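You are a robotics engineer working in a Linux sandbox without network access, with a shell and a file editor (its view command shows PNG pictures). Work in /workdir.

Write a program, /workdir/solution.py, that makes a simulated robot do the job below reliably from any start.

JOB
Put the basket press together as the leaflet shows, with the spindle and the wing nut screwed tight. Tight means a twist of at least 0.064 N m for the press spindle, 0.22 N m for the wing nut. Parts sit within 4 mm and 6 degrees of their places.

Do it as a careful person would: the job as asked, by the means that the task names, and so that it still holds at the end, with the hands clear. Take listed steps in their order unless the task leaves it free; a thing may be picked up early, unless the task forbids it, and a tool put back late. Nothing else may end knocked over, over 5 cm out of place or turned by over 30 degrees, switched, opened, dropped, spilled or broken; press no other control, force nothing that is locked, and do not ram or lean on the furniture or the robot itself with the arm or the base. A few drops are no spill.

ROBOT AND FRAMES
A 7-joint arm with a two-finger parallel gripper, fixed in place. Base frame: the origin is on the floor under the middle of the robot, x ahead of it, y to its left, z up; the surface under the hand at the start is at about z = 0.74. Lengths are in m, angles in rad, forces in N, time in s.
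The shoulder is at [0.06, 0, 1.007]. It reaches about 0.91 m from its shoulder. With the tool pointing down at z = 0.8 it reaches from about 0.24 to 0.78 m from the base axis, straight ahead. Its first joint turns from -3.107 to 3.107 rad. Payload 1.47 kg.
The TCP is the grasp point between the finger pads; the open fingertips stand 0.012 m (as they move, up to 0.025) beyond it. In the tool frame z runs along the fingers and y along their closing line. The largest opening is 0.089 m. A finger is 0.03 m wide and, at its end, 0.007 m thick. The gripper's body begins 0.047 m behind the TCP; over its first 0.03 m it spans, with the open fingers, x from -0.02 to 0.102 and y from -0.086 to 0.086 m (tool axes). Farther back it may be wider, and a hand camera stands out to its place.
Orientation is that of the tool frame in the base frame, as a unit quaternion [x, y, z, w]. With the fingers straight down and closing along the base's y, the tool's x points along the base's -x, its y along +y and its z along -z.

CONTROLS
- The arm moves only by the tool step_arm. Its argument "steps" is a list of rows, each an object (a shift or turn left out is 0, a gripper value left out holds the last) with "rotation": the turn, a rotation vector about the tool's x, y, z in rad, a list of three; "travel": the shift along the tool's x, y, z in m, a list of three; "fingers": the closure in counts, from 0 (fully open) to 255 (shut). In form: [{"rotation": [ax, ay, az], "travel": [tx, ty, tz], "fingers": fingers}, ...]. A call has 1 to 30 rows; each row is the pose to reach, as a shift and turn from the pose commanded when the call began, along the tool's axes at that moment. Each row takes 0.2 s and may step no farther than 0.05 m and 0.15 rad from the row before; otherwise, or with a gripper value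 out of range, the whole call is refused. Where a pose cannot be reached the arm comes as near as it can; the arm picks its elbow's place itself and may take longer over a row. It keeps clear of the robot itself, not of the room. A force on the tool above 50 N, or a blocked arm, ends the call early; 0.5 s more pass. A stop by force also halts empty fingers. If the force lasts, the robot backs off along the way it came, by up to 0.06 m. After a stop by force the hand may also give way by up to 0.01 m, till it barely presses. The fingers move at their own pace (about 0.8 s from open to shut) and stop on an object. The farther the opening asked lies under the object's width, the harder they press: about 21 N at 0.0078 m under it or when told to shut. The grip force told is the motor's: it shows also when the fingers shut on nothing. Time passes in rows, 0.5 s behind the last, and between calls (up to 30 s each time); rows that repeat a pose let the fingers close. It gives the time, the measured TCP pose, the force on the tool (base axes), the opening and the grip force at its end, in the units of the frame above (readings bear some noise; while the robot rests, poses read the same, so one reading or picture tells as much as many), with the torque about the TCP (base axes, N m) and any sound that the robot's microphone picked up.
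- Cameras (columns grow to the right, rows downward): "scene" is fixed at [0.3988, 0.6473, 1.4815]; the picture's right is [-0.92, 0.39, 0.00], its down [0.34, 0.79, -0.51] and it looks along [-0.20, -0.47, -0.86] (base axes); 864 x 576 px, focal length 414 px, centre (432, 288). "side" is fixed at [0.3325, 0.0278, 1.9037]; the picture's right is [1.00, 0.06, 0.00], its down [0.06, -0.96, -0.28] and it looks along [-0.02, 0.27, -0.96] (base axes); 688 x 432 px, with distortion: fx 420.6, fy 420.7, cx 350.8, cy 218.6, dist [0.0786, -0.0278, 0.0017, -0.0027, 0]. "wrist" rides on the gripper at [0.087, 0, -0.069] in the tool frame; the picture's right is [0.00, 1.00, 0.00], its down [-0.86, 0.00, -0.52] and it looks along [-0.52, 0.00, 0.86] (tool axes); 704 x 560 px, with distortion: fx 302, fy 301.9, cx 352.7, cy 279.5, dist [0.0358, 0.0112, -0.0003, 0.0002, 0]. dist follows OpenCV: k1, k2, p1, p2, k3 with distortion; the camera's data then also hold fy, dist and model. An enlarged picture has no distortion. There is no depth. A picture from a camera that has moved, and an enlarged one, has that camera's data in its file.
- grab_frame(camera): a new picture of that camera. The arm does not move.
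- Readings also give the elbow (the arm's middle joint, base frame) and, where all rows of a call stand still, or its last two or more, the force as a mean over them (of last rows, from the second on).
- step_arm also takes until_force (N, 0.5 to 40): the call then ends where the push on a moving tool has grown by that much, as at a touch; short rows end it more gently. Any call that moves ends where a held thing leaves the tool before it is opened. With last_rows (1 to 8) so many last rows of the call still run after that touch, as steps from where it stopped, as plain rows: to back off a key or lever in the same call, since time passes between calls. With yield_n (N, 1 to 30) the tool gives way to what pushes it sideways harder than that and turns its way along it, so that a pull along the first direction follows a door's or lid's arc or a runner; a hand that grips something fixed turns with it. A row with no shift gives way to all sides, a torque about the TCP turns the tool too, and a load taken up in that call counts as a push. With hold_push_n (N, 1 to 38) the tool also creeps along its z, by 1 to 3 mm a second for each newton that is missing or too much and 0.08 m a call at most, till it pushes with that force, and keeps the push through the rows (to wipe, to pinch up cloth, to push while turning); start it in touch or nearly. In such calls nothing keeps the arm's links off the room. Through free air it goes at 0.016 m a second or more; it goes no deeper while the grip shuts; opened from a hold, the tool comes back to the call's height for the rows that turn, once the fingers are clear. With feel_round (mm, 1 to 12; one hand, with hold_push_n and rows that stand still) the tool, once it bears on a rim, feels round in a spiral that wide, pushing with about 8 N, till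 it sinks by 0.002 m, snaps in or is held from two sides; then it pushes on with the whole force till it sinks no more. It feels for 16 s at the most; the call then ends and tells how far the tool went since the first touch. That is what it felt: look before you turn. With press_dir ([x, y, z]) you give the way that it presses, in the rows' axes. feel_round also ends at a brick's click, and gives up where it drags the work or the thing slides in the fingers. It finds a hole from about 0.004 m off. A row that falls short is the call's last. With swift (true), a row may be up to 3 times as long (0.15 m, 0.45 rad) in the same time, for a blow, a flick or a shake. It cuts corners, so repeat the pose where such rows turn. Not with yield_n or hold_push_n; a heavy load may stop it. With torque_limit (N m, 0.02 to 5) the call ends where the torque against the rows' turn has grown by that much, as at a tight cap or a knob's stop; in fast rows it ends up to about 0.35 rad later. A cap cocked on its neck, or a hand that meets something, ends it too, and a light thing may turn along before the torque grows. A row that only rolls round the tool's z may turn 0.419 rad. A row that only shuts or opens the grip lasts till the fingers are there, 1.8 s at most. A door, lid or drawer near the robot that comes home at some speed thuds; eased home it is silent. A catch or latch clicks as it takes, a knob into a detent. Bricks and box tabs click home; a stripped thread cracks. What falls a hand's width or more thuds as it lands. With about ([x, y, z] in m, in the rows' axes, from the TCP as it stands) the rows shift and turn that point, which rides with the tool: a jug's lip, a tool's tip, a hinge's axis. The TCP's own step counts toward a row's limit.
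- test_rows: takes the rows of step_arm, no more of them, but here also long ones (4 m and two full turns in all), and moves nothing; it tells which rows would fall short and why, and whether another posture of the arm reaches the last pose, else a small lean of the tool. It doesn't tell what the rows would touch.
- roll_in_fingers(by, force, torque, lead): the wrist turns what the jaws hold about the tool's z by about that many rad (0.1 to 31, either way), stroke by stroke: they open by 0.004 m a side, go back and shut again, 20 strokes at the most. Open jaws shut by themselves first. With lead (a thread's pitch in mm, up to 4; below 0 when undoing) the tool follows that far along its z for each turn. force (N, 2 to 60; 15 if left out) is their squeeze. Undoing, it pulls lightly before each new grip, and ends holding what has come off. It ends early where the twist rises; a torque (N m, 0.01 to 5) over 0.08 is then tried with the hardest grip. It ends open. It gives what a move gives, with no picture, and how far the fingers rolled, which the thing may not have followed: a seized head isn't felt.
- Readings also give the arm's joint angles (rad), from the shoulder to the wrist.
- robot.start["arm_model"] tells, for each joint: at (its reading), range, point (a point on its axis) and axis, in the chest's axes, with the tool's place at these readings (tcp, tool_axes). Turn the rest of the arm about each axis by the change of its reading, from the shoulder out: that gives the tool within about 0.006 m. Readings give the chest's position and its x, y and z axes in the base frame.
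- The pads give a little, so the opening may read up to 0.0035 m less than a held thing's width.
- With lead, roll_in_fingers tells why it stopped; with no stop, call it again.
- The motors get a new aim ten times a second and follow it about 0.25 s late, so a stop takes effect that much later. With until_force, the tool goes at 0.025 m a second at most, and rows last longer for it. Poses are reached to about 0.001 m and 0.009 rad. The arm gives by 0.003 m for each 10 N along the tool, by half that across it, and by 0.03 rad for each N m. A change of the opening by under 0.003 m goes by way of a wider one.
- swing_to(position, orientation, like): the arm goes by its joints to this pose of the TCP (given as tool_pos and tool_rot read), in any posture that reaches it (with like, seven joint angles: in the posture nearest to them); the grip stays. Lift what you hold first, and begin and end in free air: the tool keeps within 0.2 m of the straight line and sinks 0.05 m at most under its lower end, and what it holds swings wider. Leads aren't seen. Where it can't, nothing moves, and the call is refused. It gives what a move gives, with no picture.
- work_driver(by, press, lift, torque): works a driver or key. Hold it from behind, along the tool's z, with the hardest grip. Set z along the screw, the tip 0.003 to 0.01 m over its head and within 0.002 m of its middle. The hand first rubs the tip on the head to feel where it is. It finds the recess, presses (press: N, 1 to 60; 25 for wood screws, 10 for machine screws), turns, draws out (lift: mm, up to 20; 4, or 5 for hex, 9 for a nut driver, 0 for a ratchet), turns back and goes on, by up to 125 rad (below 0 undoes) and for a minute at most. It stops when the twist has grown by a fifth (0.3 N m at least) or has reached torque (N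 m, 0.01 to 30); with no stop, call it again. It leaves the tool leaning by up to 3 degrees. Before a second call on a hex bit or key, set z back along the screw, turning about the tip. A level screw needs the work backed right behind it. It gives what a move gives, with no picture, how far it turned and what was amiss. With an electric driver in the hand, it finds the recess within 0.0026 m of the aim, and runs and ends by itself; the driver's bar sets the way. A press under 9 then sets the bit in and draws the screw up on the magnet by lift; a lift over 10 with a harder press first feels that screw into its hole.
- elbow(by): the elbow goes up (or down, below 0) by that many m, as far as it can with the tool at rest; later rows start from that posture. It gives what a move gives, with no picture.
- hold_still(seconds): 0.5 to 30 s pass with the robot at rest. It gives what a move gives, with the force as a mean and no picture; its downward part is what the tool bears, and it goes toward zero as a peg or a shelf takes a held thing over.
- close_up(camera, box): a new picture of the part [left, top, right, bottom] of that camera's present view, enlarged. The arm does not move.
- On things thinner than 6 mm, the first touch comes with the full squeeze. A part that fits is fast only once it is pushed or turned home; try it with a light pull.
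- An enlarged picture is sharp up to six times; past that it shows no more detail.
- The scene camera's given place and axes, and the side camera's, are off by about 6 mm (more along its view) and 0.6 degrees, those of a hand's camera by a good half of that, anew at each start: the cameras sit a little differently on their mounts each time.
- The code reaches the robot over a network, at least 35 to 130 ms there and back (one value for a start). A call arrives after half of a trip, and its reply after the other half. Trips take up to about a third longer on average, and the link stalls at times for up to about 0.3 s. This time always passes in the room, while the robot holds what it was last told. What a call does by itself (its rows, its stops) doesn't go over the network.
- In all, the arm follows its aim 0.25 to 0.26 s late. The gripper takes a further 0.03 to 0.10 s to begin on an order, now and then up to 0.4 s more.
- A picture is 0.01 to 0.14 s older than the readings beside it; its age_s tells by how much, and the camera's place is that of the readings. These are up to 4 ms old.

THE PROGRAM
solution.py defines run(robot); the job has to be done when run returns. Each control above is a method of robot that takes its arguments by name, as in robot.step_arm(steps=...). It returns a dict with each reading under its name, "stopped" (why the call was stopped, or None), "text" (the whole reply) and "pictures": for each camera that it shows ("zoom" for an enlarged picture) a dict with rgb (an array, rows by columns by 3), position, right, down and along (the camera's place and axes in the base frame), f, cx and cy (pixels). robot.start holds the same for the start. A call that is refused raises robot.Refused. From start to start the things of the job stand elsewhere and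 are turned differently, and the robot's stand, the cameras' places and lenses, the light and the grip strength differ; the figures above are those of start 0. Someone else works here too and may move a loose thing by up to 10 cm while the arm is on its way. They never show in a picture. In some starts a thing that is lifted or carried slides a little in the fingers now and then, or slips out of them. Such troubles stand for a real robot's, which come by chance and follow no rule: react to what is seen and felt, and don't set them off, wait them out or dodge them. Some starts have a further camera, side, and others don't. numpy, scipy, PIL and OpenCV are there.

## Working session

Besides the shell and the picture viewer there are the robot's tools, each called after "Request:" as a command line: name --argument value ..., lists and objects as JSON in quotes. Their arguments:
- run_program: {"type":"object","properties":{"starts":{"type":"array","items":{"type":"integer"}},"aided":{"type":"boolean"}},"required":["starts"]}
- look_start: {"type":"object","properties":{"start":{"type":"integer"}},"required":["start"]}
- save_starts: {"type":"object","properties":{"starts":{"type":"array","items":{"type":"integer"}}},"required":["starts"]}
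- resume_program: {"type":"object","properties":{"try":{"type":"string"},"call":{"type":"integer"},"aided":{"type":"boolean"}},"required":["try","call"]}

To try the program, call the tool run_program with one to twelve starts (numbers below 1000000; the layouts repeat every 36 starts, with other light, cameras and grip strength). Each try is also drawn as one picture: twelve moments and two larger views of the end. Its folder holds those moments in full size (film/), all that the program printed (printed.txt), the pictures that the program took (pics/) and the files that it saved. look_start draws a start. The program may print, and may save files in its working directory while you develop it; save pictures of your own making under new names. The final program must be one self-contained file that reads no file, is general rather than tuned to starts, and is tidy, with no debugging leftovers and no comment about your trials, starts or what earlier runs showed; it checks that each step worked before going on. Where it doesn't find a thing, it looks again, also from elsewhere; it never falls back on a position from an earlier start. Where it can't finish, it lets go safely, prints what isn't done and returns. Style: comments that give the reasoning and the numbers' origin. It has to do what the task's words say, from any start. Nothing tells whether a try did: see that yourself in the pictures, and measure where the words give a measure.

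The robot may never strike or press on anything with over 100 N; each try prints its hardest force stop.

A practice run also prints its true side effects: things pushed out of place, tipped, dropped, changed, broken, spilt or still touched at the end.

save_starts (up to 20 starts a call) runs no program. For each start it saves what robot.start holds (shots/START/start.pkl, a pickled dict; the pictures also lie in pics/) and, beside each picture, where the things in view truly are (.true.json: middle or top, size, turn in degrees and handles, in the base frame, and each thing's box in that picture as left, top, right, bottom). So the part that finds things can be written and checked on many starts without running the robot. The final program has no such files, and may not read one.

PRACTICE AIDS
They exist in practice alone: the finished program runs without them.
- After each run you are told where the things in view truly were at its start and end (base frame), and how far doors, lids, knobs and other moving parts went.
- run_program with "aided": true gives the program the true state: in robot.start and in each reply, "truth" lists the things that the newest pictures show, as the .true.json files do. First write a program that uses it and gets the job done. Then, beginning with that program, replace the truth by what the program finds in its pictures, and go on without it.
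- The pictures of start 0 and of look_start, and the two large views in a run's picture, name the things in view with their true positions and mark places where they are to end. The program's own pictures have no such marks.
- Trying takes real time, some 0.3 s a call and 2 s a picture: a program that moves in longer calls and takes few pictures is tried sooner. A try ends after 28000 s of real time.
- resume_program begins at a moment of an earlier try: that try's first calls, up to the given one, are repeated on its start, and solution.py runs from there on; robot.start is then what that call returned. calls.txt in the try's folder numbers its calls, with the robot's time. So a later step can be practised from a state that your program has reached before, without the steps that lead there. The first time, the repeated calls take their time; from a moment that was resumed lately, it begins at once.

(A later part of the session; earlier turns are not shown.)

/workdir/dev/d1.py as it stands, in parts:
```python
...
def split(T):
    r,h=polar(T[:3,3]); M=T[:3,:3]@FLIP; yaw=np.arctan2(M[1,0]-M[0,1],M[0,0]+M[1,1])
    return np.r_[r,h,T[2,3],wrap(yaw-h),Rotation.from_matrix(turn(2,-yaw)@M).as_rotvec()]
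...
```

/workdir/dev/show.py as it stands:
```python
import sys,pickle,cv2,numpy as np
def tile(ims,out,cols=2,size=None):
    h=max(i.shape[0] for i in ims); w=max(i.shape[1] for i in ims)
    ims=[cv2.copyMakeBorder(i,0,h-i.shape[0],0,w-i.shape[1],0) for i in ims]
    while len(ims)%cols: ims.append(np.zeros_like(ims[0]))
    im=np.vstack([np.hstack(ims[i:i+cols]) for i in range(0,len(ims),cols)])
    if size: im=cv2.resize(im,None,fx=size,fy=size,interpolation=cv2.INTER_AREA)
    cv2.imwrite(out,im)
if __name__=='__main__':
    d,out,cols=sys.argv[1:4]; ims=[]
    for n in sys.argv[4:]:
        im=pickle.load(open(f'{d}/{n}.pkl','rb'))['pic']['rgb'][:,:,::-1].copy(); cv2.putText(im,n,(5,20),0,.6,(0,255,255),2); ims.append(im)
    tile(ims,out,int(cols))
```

Request:
run_program --starts '[296,267,268,269,270,271,272,273,274,275,276,277]'

```text
start 296: the program ran to its end; ended at 1049 s after 569 calls; force stops 0; side effects: none; picture: runs/061_start296/film.png
truly, at the start (base frame, m): press pan middle [0.555, 0.014, 0.773], turned -94.0 degrees; oak stave middle [0.436, 0.411, 0.801], turned -102.0 degrees; oak stave middle [0.426, 0.366, 0.801], turned -102.0 degrees; oak stave middle [0.416, 0.321, 0.801], turned -102.0 degrees; oak stave middle [0.406, 0.276, 0.801], turned -102.0 degrees; oak stave middle [0.397, 0.231, 0.801], turned -102.0 degrees; oak stave middle [0.387, 0.186, 0.801], turned -102.0 degrees; oak stave middle [0.498, 0.397, 0.801], turned -102.0 degrees; oak stave middle [0.489, 0.353, 0.801], turned -102.0 degrees; oak stave middle [0.479, 0.308, 0.801], turned -102.0 degrees; oak stave middle [0.469, 0.263, 0.801], turned -102.0 degrees; oak stave middle [0.459, 0.218, 0.801], turned -102.0 degrees; oak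 stave middle [0.449, 0.173, 0.801], turned -102.0 degrees; press hoop middle [0.658, 0.3, 0.747], turned 67.0 degrees; drain disc middle [0.663, -0.426, 0.752], turned 168.0 degrees; press follower middle [0.6, -0.178, 0.777], turned -110.0 degrees
truly, at the end (base frame, m): press pan middle [0.555, 0.013, 0.773], turned -94.0 degrees; oak stave middle [0.508, -0.015, 0.84], turned 116.0 degrees; oak stave middle [0.536, 0.068, 0.84], turned -153.0 degrees; oak stave middle [0.567, 0.075, 0.84], turned 177.0 degrees; oak stave middle [0.598, 0.065, 0.84], turned 146.0 degrees; oak stave middle [0.619, 0.04, 0.84], turned 116.0 degrees; oak stave middle [0.625, 0.009, 0.84], turned -94.0 degrees; oak stave middle [0.502, 0.017, 0.84], turned -94.0 degrees; oak stave middle [0.512, 0.047, 0.84], turned -124.0 degrees; oak stave middle [0.529, -0.039, 0.84], turned 146.0 degrees; oak stave middle [0.56, -0.049, 0.84], turned 177.0 degrees; oak stave middle [0.591, -0.043, 0.84], turned -154.0 degrees; oak stave middle [0.615, -0.021, 0.84], turned -124.0 degrees; press hoop middle [0.564, 0.012, 0.886], turned 87.0 degrees; drain disc middle [0.564, 0.014, 0.797], turned -120.0 degrees; press follower middle [0.564, 0.013, 0.846], turned -99.0 degrees
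The press is put together.

start 267: the program ran to its end; ended at 1022 s after 573 calls; force stops 0; side effects: none; picture: runs/061_start267/film.png
truly, at the start (base frame, m): press pan middle [0.553, 0.341, 0.773], turned -45.0 degrees; oak stave middle [0.144, 0.491, 0.801], turned -30.0 degrees; oak stave middle [0.184, 0.468, 0.801], turned -30.0 degrees; oak stave middle [0.224, 0.445, 0.801], turned -30.0 degrees; oak stave middle [0.264, 0.422, 0.801], turned -30.0 degrees; oak stave middle [0.304, 0.399, 0.801], turned -30.0 degrees; oak stave middle [0.344, 0.376, 0.801], turned -30.0 degrees; oak stave middle [0.176, 0.546, 0.801], turned -30.0 degrees; oak stave middle [0.216, 0.523, 0.801], turned -30.0 degrees; oak stave middle [0.256, 0.5, 0.801], turned -30.0 degrees; oak stave middle [0.296, 0.478, 0.801], turned -30.0 degrees; oak stave middle [0.336, 0.455, 0.801], turned -30.0 degrees; oak stave middle [0.376, 0.432, 0.801], turned -30.0 degrees; press hoop middle [0.421, 0.606, 0.747], turned -72.0 degrees; drain disc middle [0.808, 0.026, 0.752], turned 105.0 degrees; press follower middle [0.763, 0.209, 0.777], turned -40.0 degrees
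truly, at the end (base frame, m): press pan middle [0.553, 0.341, 0.773], turned -45.0 degrees; oak stave middle [0.602, 0.302, 0.84], turned -135.0 degrees; oak stave middle [0.543, 0.407, 0.84], turned -165.0 degrees; oak stave middle [0.618, 0.331, 0.84], turned -105.0 degrees; oak stave middle [0.618, 0.362, 0.84], turned -75.0 degrees; oak stave middle [0.603, 0.39, 0.84], turned -45.0 degrees; oak stave middle [0.574, 0.407, 0.84], turned -15.0 degrees; oak stave middle [0.515, 0.303, 0.84], turned 135.0 degrees; oak stave middle [0.498, 0.331, 0.84], turned -75.0 degrees; oak stave middle [0.543, 0.287, 0.84], turned 165.0 degrees; oak stave middle [0.574, 0.287, 0.84], turned -165.0 degrees; oak stave middle [0.515, 0.391, 0.84], turned 45.0 degrees; oak stave middle [0.499, 0.363, 0.84], turned 75.0 degrees; press hoop middle [0.559, 0.347, 0.886], turned 135.0 degrees; drain disc middle [0.559, 0.347, 0.797], turned 134.0 degrees; press follower middle [0.559, 0.347, 0.846], turned -10.0 degrees
The press is put together.

start 268: the program ran to its end; ended at 991 s after 569 calls; force stops 0; side effects: none; picture: runs/061_start268/film.png
truly, at the start (base frame, m): press pan middle [0.511, -0.242, 0.773], turned -87.0 degrees; oak stave middle [0.324, 0.135, 0.801], turned -82.0 degrees; oak stave middle [0.33, 0.09, 0.801], turned -82.0 degrees; oak stave middle [0.337, 0.044, 0.801], turned -82.0 degrees; oak stave middle [0.344, -0.001, 0.801], turned -82.0 degrees; oak stave middle [0.351, -0.047, 0.801], turned -82.0 degrees; oak stave middle [0.357, -0.092, 0.801], turned -82.0 degrees; oak stave middle [0.387, 0.144, 0.801], turned -82.0 degrees; oak stave middle [0.394, 0.099, 0.801], turned -82.0 degrees; oak stave middle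 [0.4, 0.053, 0.801], turned -82.0 degrees; oak stave middle [0.407, 0.008, 0.801], turned -82.0 degrees; oak stave middle [0.414, -0.038, 0.801], turned -82.0 degrees; oak stave middle [0.421, -0.083, 0.801], turned -82.0 degrees; press hoop middle [0.601, 0.02, 0.747], turned -164.0 degrees; drain disc middle [0.552, -0.589, 0.752], turned -80.0 degrees; press follower middle [0.626, -0.422, 0.777], turned 89.0 degrees
truly, at the end (base frame, m): press pan middle [0.511, -0.242, 0.773], turned -87.0 degrees; oak stave middle [0.571, -0.208, 0.84], turned 123.0 degrees; oak stave middle [0.581, -0.238, 0.84], turned 93.0 degrees; oak stave middle [0.574, -0.27, 0.84], turned 63.0 degrees; oak stave middle [0.552, -0.294, 0.84], turned 33.0 degrees; oak stave middle [0.522, -0.304, 0.84], turned 3.0 degrees; oak stave middle [0.491, -0.297, 0.84], turned -28.0 degrees; oak stave middle [0.485, -0.19, 0.84], turned -147.0 degrees; oak stave middle [0.515, -0.18, 0.84], turned -177.0 degrees; oak stave middle [0.547, -0.187, 0.84], turned 153.0 degrees; oak stave middle [0.467, -0.276, 0.84], turned -57.0 degrees; oak stave middle [0.457, -0.245, 0.84], turned -87.0 degrees; oak stave middle [0.464, -0.214, 0.84], turned 63.0 degrees; press hoop middle [0.52, -0.242, 0.886], turned 93.0 degrees; drain disc middle [0.518, -0.241, 0.797], turned -62.0 degrees; press follower middle [0.519, -0.242, 0.846], turned 151.0 degrees
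The press is put together.

start 269: the program ran to its end; ended at 1114 s after 634 calls; force stops 0; side effects: none; picture: runs/061_start269/film.png
truly, at the start (base frame, m): press pan middle [0.375, 0.335, 0.773], turned 142.0 degrees; oak stave middle [0.075, 0.615, 0.801], turned -56.0 degrees; oak stave middle [0.1, 0.577, 0.801], turned -56.0 degrees; oak stave middle [0.126, 0.539, 0.801], turned -56.0 degrees; oak stave middle [0.151, 0.5, 0.801], turned -56.0 degrees; oak stave middle [0.177, 0.462, 0.801], turned -56.0 degrees; oak stave middle [0.202, 0.424, 0.801], turned -56.0 degrees; oak stave middle [0.128, 0.651, 0.801], turned -56.0 degrees; oak stave middle [0.154, 0.613, 0.801], turned -56.0 degrees; oak stave middle [0.179, 0.574, 0.801], turned -56.0 degrees; oak stave middle [0.205, 0.536, 0.801], turned -56.0 degrees; oak stave middle [0.23, 0.497, 0.801], turned -56.0 degrees; oak stave middle [0.255, 0.459, 0.801], turned -56.0 degrees; press hoop middle [0.408, 0.687, 0.747], turned -120.0 degrees; drain disc middle [0.786, 0.085, 0.752], turned 9.0 degrees; press follower middle [0.673, 0.316, 0.777], turned 19.0 degrees
truly, at the end (base frame, m): press pan middle [0.375, 0.335, 0.773], turned 142.0 degrees; oak stave middle [0.361, 0.267, 0.84], turned 172.0 degrees; oak stave middle [0.393, 0.271, 0.84], turned -158.0 degrees; oak stave middle [0.419, 0.29, 0.84], turned -128.0 degrees; oak stave middle [0.431, 0.32, 0.84], turned -98.0 degrees; oak stave middle [0.428, 0.351, 0.84], turned -68.0 degrees; oak stave middle [0.409, 0.377, 0.84], turned 142.0 degrees; oak stave middle [0.332, 0.28, 0.84], turned -38.0 degrees; oak stave middle [0.313, 0.306, 0.84], turned -68.0 degrees; oak stave middle [0.309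, 0.338, 0.84], turned -99.0 degrees; oak stave middle [0.322, 0.367, 0.84], turned -129.0 degrees; oak stave middle [0.347, 0.386, 0.84], turned -158.0 degrees; oak stave middle [0.379, 0.39, 0.84], turned 171.0 degrees; press hoop middle [0.37, 0.328, 0.886], turned 141.0 degrees; drain disc middle [0.37, 0.328, 0.797], turned 66.0 degrees; press follower middle [0.37, 0.328, 0.846], turned 98.0 degrees
the wing nut: the wing nut doesn't sit in the fingers as it was taken
the wing nut: the wing nut doesn't sit in the fingers as it was taken
the wing nut: the wing nut doesn't sit in the fingers as it was taken
the wing nut: the fingers missed the wing nut
the wing nut: the wing nut has moved
The press is put together.

start 270: the program ran to its end; ended at 993 s after 554 calls; force stops 0; side effects: none; picture: runs/061_start270/film.png
truly, at the start (base frame, m): press pan middle [0.552, 0.251, 0.773], turned -133.0 degrees; oak stave middle [0.166, 0.443, 0.801], turned -57.0 degrees; oak stave middle [0.191, 0.404, 0.801], turned -57.0 degrees; oak stave middle [0.216, 0.366, 0.801], turned -57.0 degrees; oak stave middle [0.241, 0.327, 0.801], turned -57.0 degrees; oak stave middle [0.266, 0.288, 0.801], turned -57.0 degrees; oak stave middle [0.291, 0.25, 0.801], turned -57.0 degrees; oak stave middle [0.22, 0.478, 0.801], turned -57.0 degrees; oak stave middle [0.245, 0.439, 0.801], turned -57.0 degrees; oak stave middle [0.27, 0.4, 0.801], turned -57.0 degrees; oak stave middle [0.295, 0.362, 0.801], turned -57.0 degrees; oak stave middle [0.32, 0.323, 0.801], turned -57.0 degrees; oak stave middle [0.345, 0.285, 0.801], turned -57.0 degrees; press hoop middle [0.446, 0.526, 0.747], turned 142.0 degrees; drain disc middle [0.87, 0.012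, 0.752], turned -91.0 degrees; press follower middle [0.736, 0.14, 0.777], turned -39.0 degrees
truly, at the end (base frame, m): press pan middle [0.552, 0.251, 0.773], turned -133.0 degrees; oak stave middle [0.497, 0.26, 0.84], turned -103.0 degrees; oak stave middle [0.575, 0.186, 0.84], turned -163.0 degrees; oak stave middle [0.571, 0.305, 0.84], turned 167.0 degrees; oak stave middle [0.618, 0.231, 0.84], turned -103.0 degrees; oak stave middle [0.6, 0.29, 0.84], turned 137.0 degrees; oak stave middle [0.617, 0.263, 0.84], turned -73.0 degrees; oak stave middle [0.498, 0.227, 0.84], turned -73.0 degrees; oak stave middle [0.515, 0.2, 0.84], turned 137.0 degrees; oak stave middle [0.543, 0.185, 0.84], turned 167.0 degrees; oak stave middle [0.512, 0.288, 0.84], turned -133.0 degrees; oak stave middle [0.539, 0.305, 0.84], turned -163.0 degrees; oak stave middle [0.603, 0.203, 0.84], turned -133.0 degrees; press hoop middle [0.558, 0.246, 0.886], turned 47.0 degrees; drain disc middle [0.558, 0.245, 0.797], turned -29.0 degrees; press follower middle [0.557, 0.246, 0.846], turned 23.0 degrees
The press is put together.

start 271: the program ran to its end; ended at 1180 s after 645 calls; force stops 0; side effects: none; picture: runs/061_start271/film.png
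truly, at the start (base frame, m): press pan middle [0.592, 0.211, 0.773], turned -88.0 degrees; oak stave middle [0.342, 0.525, 0.801], turned -90.0 degrees; oak stave middle [0.342, 0.479, 0.801], turned -90.0 degrees; oak stave middle [0.342, 0.433, 0.801], turned -90.0 degrees; oak stave middle [0.342, 0.387, 0.801], turned -90.0 degrees; oak stave middle [0.342, 0.341, 0.801], turned -90.0 degrees; oak stave middle [0.342, 0.295, 0.801], turned -90.0 degrees; oak stave middle [0.406, 0.525, 0.801], turned -90.0 degrees; oak stave middle [0.406, 0.479, 0.801], turned -90.0 degrees; oak stave middle [0.406, 0.433, 0.801], turned -90.0 degrees; oak stave middle [0.406, 0.387, 0.801], turned -90.0 degrees; oak stave middle [0.406, 0.341, 0.801], turned -90.0 degrees; oak stave middle [0.406, 0.295, 0.801], turned -90.0 degrees; press hoop middle [0.733, 0.442, 0.747], turned -6.0 degrees; drain disc middle [0.611, -0.126, 0.752], turned 174.0 degrees; press follower middle [0.637, 0.021, 0.777], turned -101.0 degrees
truly, at the end (base frame, m): press pan middle [0.592, 0.211, 0.773], turned -88.0 degrees; oak stave middle [0.538, 0.209, 0.84], turned -88.0 degrees; oak stave middle [0.545, 0.24, 0.84], turned -118.0 degrees; oak stave middle [0.633, 0.159, 0.84], turned -148.0 degrees; oak stave middle [0.655, 0.182, 0.84], turned -118.0 degrees; oak stave middle [0.662, 0.214, 0.84], turned -88.0 degrees; oak stave middle [0.652, 0.244, 0.84], turned 122.0 degrees; oak stave middle [0.547, 0.178, 0.84], turned 122.0 degrees; oak stave middle [0.571, 0.156, 0.84], turned 152.0 degrees; oak stave middle [0.602, 0.149, 0.84], turned 2.0 degrees; oak stave middle [0.567, 0.264, 0.84], turned -148.0 degrees; oak stave middle [0.598, 0.273, 0.84], turned -178.0 degrees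; oak stave middle [0.63, 0.266, 0.84], turned 152.0 degrees; press hoop middle [0.6, 0.211, 0.886], turned 93.0 degrees; drain disc middle [0.6, 0.211, 0.797], turned -109.0 degrees; press follower middle [0.6, 0.212, 0.846], turned 6.0 degrees
stave 8: stopped in row 16: the held thing left the tool
stave 8: the stave has moved
stave 8: the stave doesn't go down
stave 8: the stave doesn't go down
The press is put together.

start 272: the program ran to its end; ended at 1029 s after 570 calls; force stops 0; side effects: none; picture: runs/061_start272/film.png
truly, at the start (base frame, m): press pan middle [0.541, 0.27, 0.773], turned 135.0 degrees; oak stave middle [0.149, 0.422, 0.801], turned -41.0 degrees; oak stave middle [0.184, 0.392, 0.801], turned -41.0 degrees; oak stave middle [0.219, 0.361, 0.801], turned -41.0 degrees; oak stave middle [0.254, 0.331, 0.801], turned -41.0 degrees; oak stave middle [0.289, 0.301, 0.801], turned -41.0 degrees; oak stave middle [0.323, 0.271, 0.801], turned -41.0 degrees; oak stave middle [0.191, 0.47, 0.801], turned -41.0 degrees; oak stave middle [0.226, 0.44, 0.801], turned -41.0 degrees; oak stave middle [0.261, 0.41, 0.801], turned -41.0 degrees; oak stave middle [0.296, 0.38, 0.801], turned -41.0 degrees; oak stave middle [0.331, 0.35, 0.801], turned -41.0 degrees; oak stave middle [0.365, 0.32, 0.801], turned -41.0 degrees; press hoop middle [0.342, 0.579, 0.747], turned 67.0 degrees; drain disc middle [0.862, 0.076, 0.752], turned 29.0 degrees; press follower middle [0.75, 0.185, 0.777], turned -65.0 degrees
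truly, at the end (base frame, m): press pan middle [0.541, 0.27, 0.773], turned 135.0 degrees; oak stave middle [0.519, 0.324, 0.84], turned -165.0 degrees; oak stave middle [0.579, 0.22, 0.84], turned -134.0 degrees; oak stave middle [0.551, 0.324, 0.84], turned 165.0 degrees; oak stave middle [0.595, 0.248, 0.84], turned -104.0 degrees; oak stave middle [0.578, 0.308, 0.84], turned 135.0 degrees; oak stave middle [0.594, 0.28, 0.84], turned 105.0 degrees; oak stave middle [0.476, 0.248, 0.84], turned -75.0 degrees; oak stave middle [0.491, 0.22, 0.84], turned 135.0 degrees; oak stave middle [0.476, 0.28, 0.84], turned -105.0 degrees; oak stave middle [0.519, 0.204, 0.84], turned 165.0 degrees; oak stave middle [0.491, 0.308, 0.84], turned 45.0 degrees; oak stave middle [0.552, 0.204, 0.84], turned 15.0 degrees; press hoop middle [0.534, 0.264, 0.886], turned -45.0 degrees; drain disc middle [0.535, 0.265, 0.797], turned 74.0 degrees; press follower middle [0.534, 0.264, 0.846], turned -2.0 degrees
the washer: stopped in row 8: the held thing left the tool
The press is put together.

start 273: the program ran to its end; ended at 1005 s after 559 calls; force stops 0; side effects: none; picture: runs/061_start273/film.png
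truly, at the start (base frame, m): press pan middle [0.47, 0.2, 0.773], turned -43.0 degrees; oak stave middle [0.086, 0.424, 0.801], turned -38.0 degrees; oak stave middle [0.122, 0.396, 0.801], turned -38.0 degrees; oak stave middle [0.158, 0.367, 0.801], turned -38.0 degrees; oak stave middle [0.194, 0.339, 0.801], turned -38.0 degrees; oak stave middle [0.23, 0.31, 0.801], turned -38.0 degrees; oak stave middle [0.266, 0.282, 0.801], turned -38.0 degrees; oak stave middle [0.126, 0.474, 0.801], turned -38.0 degrees; oak stave middle [0.162, 0.446, 0.801], turned -38.0 degrees; oak stave middle [0.198, 0.417, 0.801], turned -38.0 degrees; oak stave middle [0.234, 0.389, 0.801], turned -38.0 degrees; oak stave middle [0.27, 0.36, 0.801], turned -38.0 degrees; oak stave middle [0.306, 0.332, 0.801], turned -38.0 degrees; press hoop middle [0.361, 0.496, 0.747], turned -48.0 degrees; drain disc middle [0.832, 0.055, 0.752], turned 36.0 degrees; press follower middle [0.597, 0.351, 0.777], turned -129.0 degrees
truly, at the end (base frame, m): press pan middle [0.47, 0.2, 0.773], turned -43.0 degrees; oak stave middle [0.429, 0.248, 0.84], turned -133.0 degrees; oak stave middle [0.52, 0.164, 0.84], turned -133.0 degrees; oak stave middle [0.488, 0.266, 0.84], turned 167.0 degrees; oak stave middle [0.535, 0.192, 0.84], turned -103.0 degrees; oak stave middle [0.517, 0.251, 0.84], turned 138.0 degrees; oak stave middle [0.534, 0.224, 0.84], turned -73.0 degrees; oak stave middle [0.416, 0.187, 0.84], turned -73.0 degrees; oak stave middle [0.432, 0.16, 0.84], turned 137.0 degrees; oak stave middle [0.415, 0.219, 0.84], turned -103.0 degrees; oak stave middle [0.461, 0.145, 0.84], turned 167.0 degrees; oak stave middle [0.493, 0.146, 0.84], turned -163.0 degrees; oak stave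 middle [0.457, 0.265, 0.84], turned 17.0 degrees; press hoop middle [0.474, 0.206, 0.886], turned 137.0 degrees; drain disc middle [0.476, 0.206, 0.797], turned 83.0 degrees; press follower middle [0.475, 0.206, 0.846], turned -142.0 degrees
The press is put together.

start 274: the program ran to its end; ended at 1123 s after 617 calls; force stops 0; side effects: none; picture: runs/061_start274/film.png
truly, at the start (base frame, m): press pan middle [0.579, 0.32, 0.773], turned -51.0 degrees; oak stave middle [0.158, 0.491, 0.801], turned -33.0 degrees; oak stave middle [0.196, 0.466, 0.801], turned -33.0 degrees; oak stave middle [0.235, 0.441, 0.801], turned -33.0 degrees; oak stave middle [0.274, 0.416, 0.801], turned -33.0 degrees; oak stave middle [0.312, 0.391, 0.801], turned -33.0 degrees; oak stave middle [0.351, 0.367, 0.801], turned -33.0 degrees; oak stave middle [0.192, 0.545, 0.801], turned -33.0 degrees; oak stave middle [0.231, 0.52, 0.801], turned -33.0 degrees; oak stave middle [0.27, 0.495, 0.801], turned -33.0 degrees; oak stave middle [0.308, 0.47, 0.801], turned -33.0 degrees; oak stave middle [0.347, 0.445, 0.801], turned -33.0 degrees; oak stave middle [0.386, 0.42, 0.801], turned -33.0 degrees; press hoop middle [0.367, 0.604, 0.747], turned 132.0 degrees; drain disc middle [0.877, 0.123, 0.752], turned -51.0 degrees; press follower middle [0.776, 0.247, 0.777], turned -54.0 degrees
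truly, at the end (base frame, m): press pan middle [0.579, 0.32, 0.773], turned -51.0 degrees; oak stave middle [0.624, 0.276, 0.84], turned -141.0 degrees; oak stave middle [0.576, 0.386, 0.84], turned -171.0 degrees; oak stave middle [0.643, 0.302, 0.84], turned -111.0 degrees; oak stave middle [0.646, 0.334, 0.84], turned -82.0 degrees; oak stave middle [0.634, 0.363, 0.84], turned -51.0 degrees; oak stave middle [0.608, 0.383, 0.84], turned -21.0 degrees; oak stave middle [0.537, 0.286, 0.84], turned 128.0 degrees; oak stave middle [0.524, 0.316, 0.84], turned -82.0 degrees; oak stave middle [0.563, 0.267, 0.84], turned 158.0 degrees; oak stave middle [0.528, 0.347, 0.84], turned 68.0 degrees; oak stave middle [0.547, 0.373, 0.84], turned -141.0 degrees; oak stave middle [0.595, 0.264, 0.84], turned 8.0 degrees; press hoop middle [0.586, 0.324, 0.886], turned -51.0 degrees; drain disc middle [0.585, 0.325, 0.797], turned -36.0 degrees; press follower middle [0.584, 0.325, 0.846], turned -32.0 degrees
the drain disc: the fingers missed the drain disc
the drain disc: the drain disc has moved
The press is put together.

start 275: the program ran to its end; ended at 1008 s after 569 calls; force stops 0; side effects: none; picture: runs/061_start275/film.png
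truly, at the start (base frame, m): press pan middle [0.491, 0.046, 0.773], turned -73.0 degrees; oak stave middle [0.461, 0.455, 0.801], turned -94.0 degrees; oak stave middle [0.458, 0.409, 0.801], turned -94.0 degrees; oak stave middle [0.455, 0.363, 0.801], turned -94.0 degrees; oak stave middle [0.452, 0.317, 0.801], turned -94.0 degrees; oak stave middle [0.449, 0.271, 0.801], turned -94.0 degrees; oak stave middle [0.446, 0.225, 0.801], turned -94.0 degrees; oak stave middle [0.525, 0.451, 0.801], turned -94.0 degrees; oak stave middle [0.522, 0.405, 0.801], turned -94.0 degrees; oak stave middle [0.519, 0.359, 0.801], turned -94.0 degrees; oak stave middle [0.516, 0.313, 0.801], turned -94.0 degrees; oak stave middle [0.513, 0.267, 0.801], turned -94.0 degrees; oak stave middle [0.51, 0.221, 0.801], turned -94.0 degrees; press hoop middle [0.763, 0.297, 0.747], turned 76.0 degrees; drain disc middle [0.656, -0.352, 0.752], turned 163.0 degrees; press follower middle [0.667, -0.198, 0.777], turned -100.0 degrees
truly, at the end (base frame, m): press pan middle [0.491, 0.046, 0.773], turned -73.0 degrees; oak stave middle [0.457, 0.003, 0.84], turned 137.0 degrees; oak stave middle [0.485, -0.012, 0.84], turned 166.0 degrees; oak stave middle [0.517, -0.011, 0.84], turned -164.0 degrees; oak stave middle [0.544, 0.005, 0.84], turned -133.0 degrees; oak stave middle [0.56, 0.034, 0.84], turned -104.0 degrees; oak stave middle [0.559, 0.066, 0.84], turned 106.0 degrees; oak stave middle [0.44, 0.03, 0.84], turned 107.0 degrees; oak stave middle [0.439, 0.062, 0.84], turned -103.0 degrees; oak stave middle [0.454, 0.09, 0.84], turned -133.0 degrees; oak stave middle [0.481, 0.108, 0.84], turned -164.0 degrees; oak stave middle [0.513, 0.108, 0.84], turned 166.0 degrees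; oak stave middle [0.542, 0.093, 0.84], turned 137.0 degrees; press hoop middle [0.499, 0.049, 0.886], turned -74.0 degrees; drain disc middle [0.499, 0.048, 0.797], turned -151.0 degrees; press follower middle [0.5, 0.048, 0.846], turned -85.0 degrees
The press is put together.

start 276: the program ran to its end; ended at 984 s after 548 calls; force stops 0; side effects: none; picture: runs/061_start276/film.png
truly, at the start (base frame, m): press pan middle [0.571, 0.361, 0.773], turned -64.0 degrees; oak stave middle [0.145, 0.519, 0.801], turned -41.0 degrees; oak stave middle [0.18, 0.489, 0.801], turned -41.0 degrees; oak stave middle [0.215, 0.459, 0.801], turned -41.0 degrees; oak stave middle [0.25, 0.429, 0.801], turned -41.0 degrees; oak stave middle [0.285, 0.399, 0.801], turned -41.0 degrees; oak stave middle [0.319, 0.369, 0.801], turned -41.0 degrees; oak stave middle [0.187, 0.567, 0.801], turned -41.0 degrees; oak stave middle [0.222, 0.537, 0.801], turned -41.0 degrees; oak stave middle [0.256, 0.507, 0.801], turned -41.0 degrees; oak stave middle [0.291, 0.477, 0.801], turned -41.0 degrees; oak stave middle [0.326, 0.447, 0.801], turned -41.0 degrees; oak stave middle [0.361, 0.417, 0.801], turned -41.0 degrees; press hoop middle [0.362, 0.62, 0.747], turned 117.0 degrees; drain disc middle [0.853, 0.164, 0.752], turned 39.0 degrees; press follower middle [0.733, 0.23, 0.777], turned -39.0 degrees
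truly, at the end (base frame, m): press pan middle [0.571, 0.361, 0.773], turned -64.0 degrees; oak stave middle [0.527, 0.399, 0.84], turned -124.0 degrees; oak stave middle [0.629, 0.33, 0.84], turned -124.0 degrees; oak stave middle [0.583, 0.426, 0.84], turned 176.0 degrees; oak stave middle [0.64, 0.36, 0.84], turned -94.0 degrees; oak stave middle [0.613, 0.416, 0.84], turned 146.0 degrees; oak stave middle [0.634, 0.391, 0.84], turned -64.0 degrees; oak stave middle [0.523, 0.337, 0.84], turned -65.0 degrees; oak stave middle [0.543, 0.313, 0.84], turned 146.0 degrees; oak stave middle [0.517, 0.369, 0.84], turned -94.0 degrees; oak stave middle [0.574, 0.302, 0.84], turned 176.0 degrees; oak stave middle [0.605, 0.309, 0.84], turned -154.0 degrees; oak stave middle [0.552, 0.42, 0.84], turned 26.0 degrees; press hoop middle [0.579, 0.364, 0.886], turned 116.0 degrees; drain disc middle [0.578, 0.365, 0.797], turned 64.0 degrees; press follower middle [0.579, 0.364, 0.846], turned -28.0 degrees
The press is put together.

start 277: the program ran to its end; ended at 1051 s after 565 calls; force stops 0; side effects: none; picture: runs/061_start277/film.png
truly, at the start (base frame, m): press pan middle [0.376, 0.388, 0.773], turned -45.0 degrees; oak stave middle [0.003, 0.547, 0.801], turned -39.0 degrees; oak stave middle [0.039, 0.518, 0.801], turned -39.0 degrees; oak stave middle [0.074, 0.489, 0.801], turned -39.0 degrees; oak stave middle [0.11, 0.461, 0.801], turned -39.0 degrees; oak stave middle [0.146, 0.432, 0.801], turned -39.0 degrees; oak stave middle [0.182, 0.403, 0.801], turned -39.0 degrees; oak stave middle [0.043, 0.597, 0.801], turned -39.0 degrees; oak stave middle [0.079, 0.568, 0.801], turned -39.0 degrees; oak stave middle [0.115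, 0.539, 0.801], turned -39.0 degrees; oak stave middle [0.15, 0.51, 0.801], turned -39.0 degrees; oak stave middle [0.186, 0.481, 0.801], turned -39.0 degrees; oak stave middle [0.222, 0.452, 0.801], turned -39.0 degrees; press hoop middle [0.259, 0.615, 0.747], turned 43.0 degrees; drain disc middle [0.668, 0.18, 0.752], turned -45.0 degrees; press follower middle [0.601, 0.321, 0.777], turned 83.0 degrees
truly, at the end (base frame, m): press pan middle [0.376, 0.388, 0.773], turned -45.0 degrees; oak stave middle [0.322, 0.378, 0.84], turned -75.0 degrees; oak stave middle [0.322, 0.41, 0.84], turned -105.0 degrees; oak stave middle [0.441, 0.378, 0.84], turned -105.0 degrees; oak stave middle [0.441, 0.41, 0.84], turned -75.0 degrees; oak stave middle [0.397, 0.454, 0.84], turned 166.0 degrees; oak stave middle [0.425, 0.438, 0.84], turned -45.0 degrees; oak stave middle [0.338, 0.35, 0.84], turned -45.0 degrees; oak stave middle [0.366, 0.334, 0.84], turned 165.0 degrees; oak stave middle [0.397, 0.334, 0.84], turned -165.0 degrees; oak stave middle [0.425, 0.35, 0.84], turned -135.0 degrees; oak stave middle [0.338, 0.438, 0.84], turned -135.0 degrees; oak stave middle [0.365, 0.454, 0.84], turned -165.0 degrees; press hoop middle [0.382, 0.394, 0.886], turned 135.0 degrees; drain disc middle [0.381, 0.394, 0.797], turned -15.0 degrees; press follower middle [0.383, 0.394, 0.846], turned 144.0 degrees
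The press is put together.
```

```bash
cd /workdir; cmp solution.py dev/final_v13.py && cmp solution.py runs/061_start277/solution.py && echo same; grep -c "#dev\|log(\|open(" solution.py; grep -n "log(\|open(" solution.py; cd dev; python3 - <<'E'
import cv2,glob,numpy as np
from show import tile
ims=[]
for s in [296,*range(267,278)]:
    fs=sorted(glob.glob(f'/workdir/runs/061_start{s}/pics/*_zoom.png'),key=lambda f:int(f.split('/')[-1].split('_')[0]))
    im=cv2.imread(fs[-1]); cv2.putText(im,str(s),(5,35),0,1.2,(0,255,255),2); ims.append(im)
tile(ims,'/workdir/dev/a.jpg',4,0.68)
E
```

```text
same
2
492:        red, green, blue = np.log(self.rgb).transpose(2, 0, 1)
672:    In log(R/G), log(G/B) from the table's: red paint (0.5 and up, 0.1), brass (0.2, 0.5 and up), oak
```

View /workdir/dev/a.jpg

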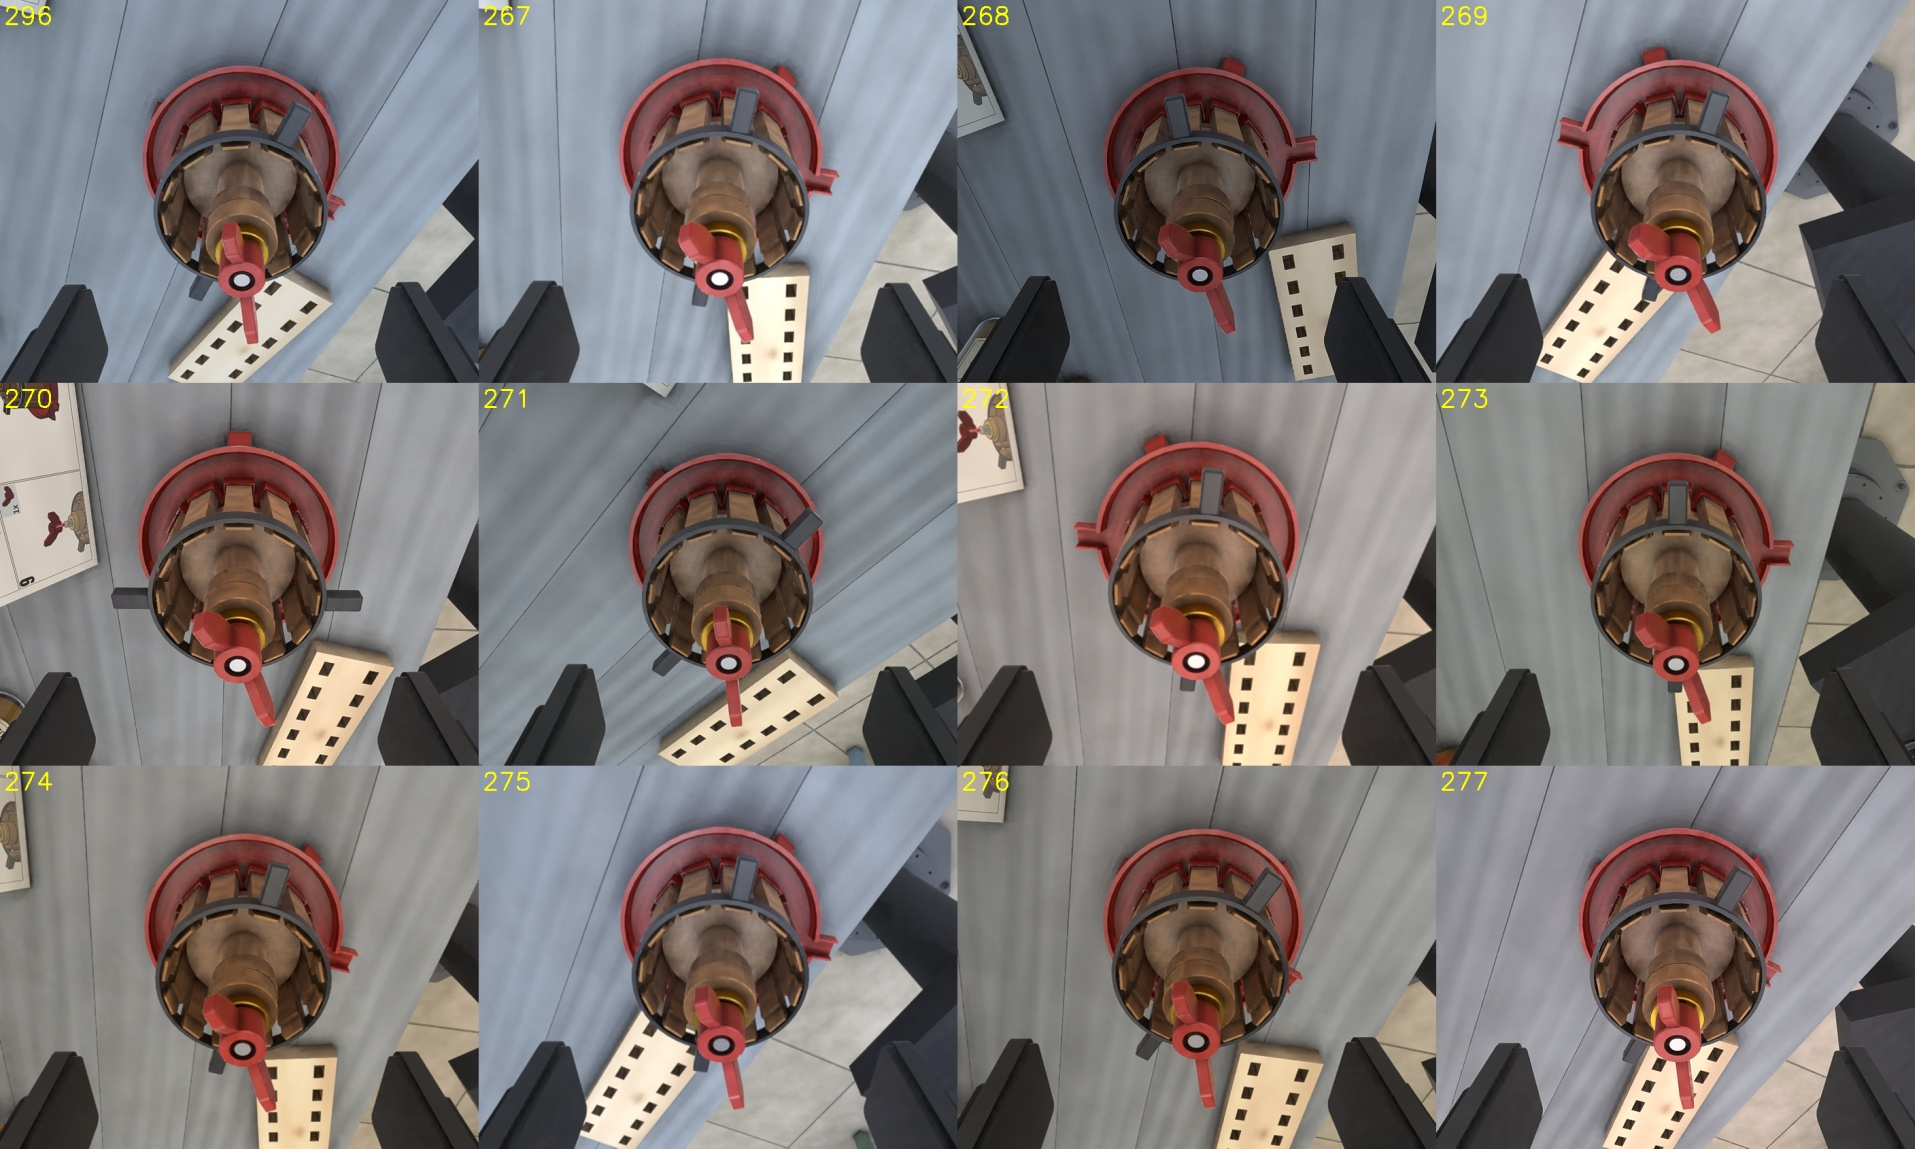

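```bash
cd /workdir && md5sum solution.py dev/final_v13.py runs/061_*/solution.py 2>/dev/null | awk '{print $1}' | sort | uniq -c && python3 -m py_compile solution.py && wc -l solution.py && grep -nE "open\(|pickle|truth|np\.load|imread|imwrite|\.save\(" solution.py; ls -d runs/06* | head -30
```

```text
     14 6f44bee09b9b36b7a94f2b2845f8c32d
2270 solution.py
runs/060_start266
runs/061_start267
runs/061_start268
runs/061_start269
runs/061_start270
runs/061_start271
runs/061_start272
runs/061_start273
runs/061_start274
runs/061_start275
runs/061_start276
runs/061_start277
runs/061_start296
```

```bash
cd /workdir && for d in runs/061_*; do echo "== $d"; ls $d | tr '\n' ' '; echo; [ -f $d/printed.txt ] && tail -n 12 $d/printed.txt; done 2>/dev/null | head -220
```

```text
== runs/061_start267
calls.txt film film.png pics printed.txt solution.py 
The press is put together.
== runs/061_start268
calls.txt film film.png pics printed.txt solution.py 
The press is put together.
== runs/061_start269
calls.txt film film.png pics printed.txt solution.py 
the wing nut: the wing nut doesn't sit in the fingers as it was taken
the wing nut: the wing nut doesn't sit in the fingers as it was taken
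the wing nut: the wing nut doesn't sit in the fingers as it was taken
the wing nut: the fingers missed the wing nut
the wing nut: the wing nut has moved
The press is put together.
== runs/061_start270
calls.txt film film.png pics printed.txt solution.py 
The press is put together.
== runs/061_start271
calls.txt film film.png pics printed.txt solution.py 
stave 8: stopped in row 16: the held thing left the tool
stave 8: the stave has moved
stave 8: the stave doesn't go down
stave 8: the stave doesn't go down
The press is put together.
== runs/061_start272
calls.txt film film.png pics printed.txt solution.py 
the washer: stopped in row 8: the held thing left the tool
The press is put together.
== runs/061_start273
calls.txt film film.png pics printed.txt solution.py 
The press is put together.
== runs/061_start274
calls.txt film film.png pics printed.txt solution.py 
the drain disc: the fingers missed the drain disc
the drain disc: the drain disc has moved
The press is put together.
== runs/061_start275
calls.txt film film.png pics printed.txt solution.py 
The press is put together.
== runs/061_start276
calls.txt film film.png pics printed.txt solution.py 
The press is put together.
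== runs/061_start277
calls.txt film film.png pics printed.txt solution.py 
The press is put together.
== runs/061_start296
calls.txt film film.png pics printed.txt solution.py 
The press is put together.
```

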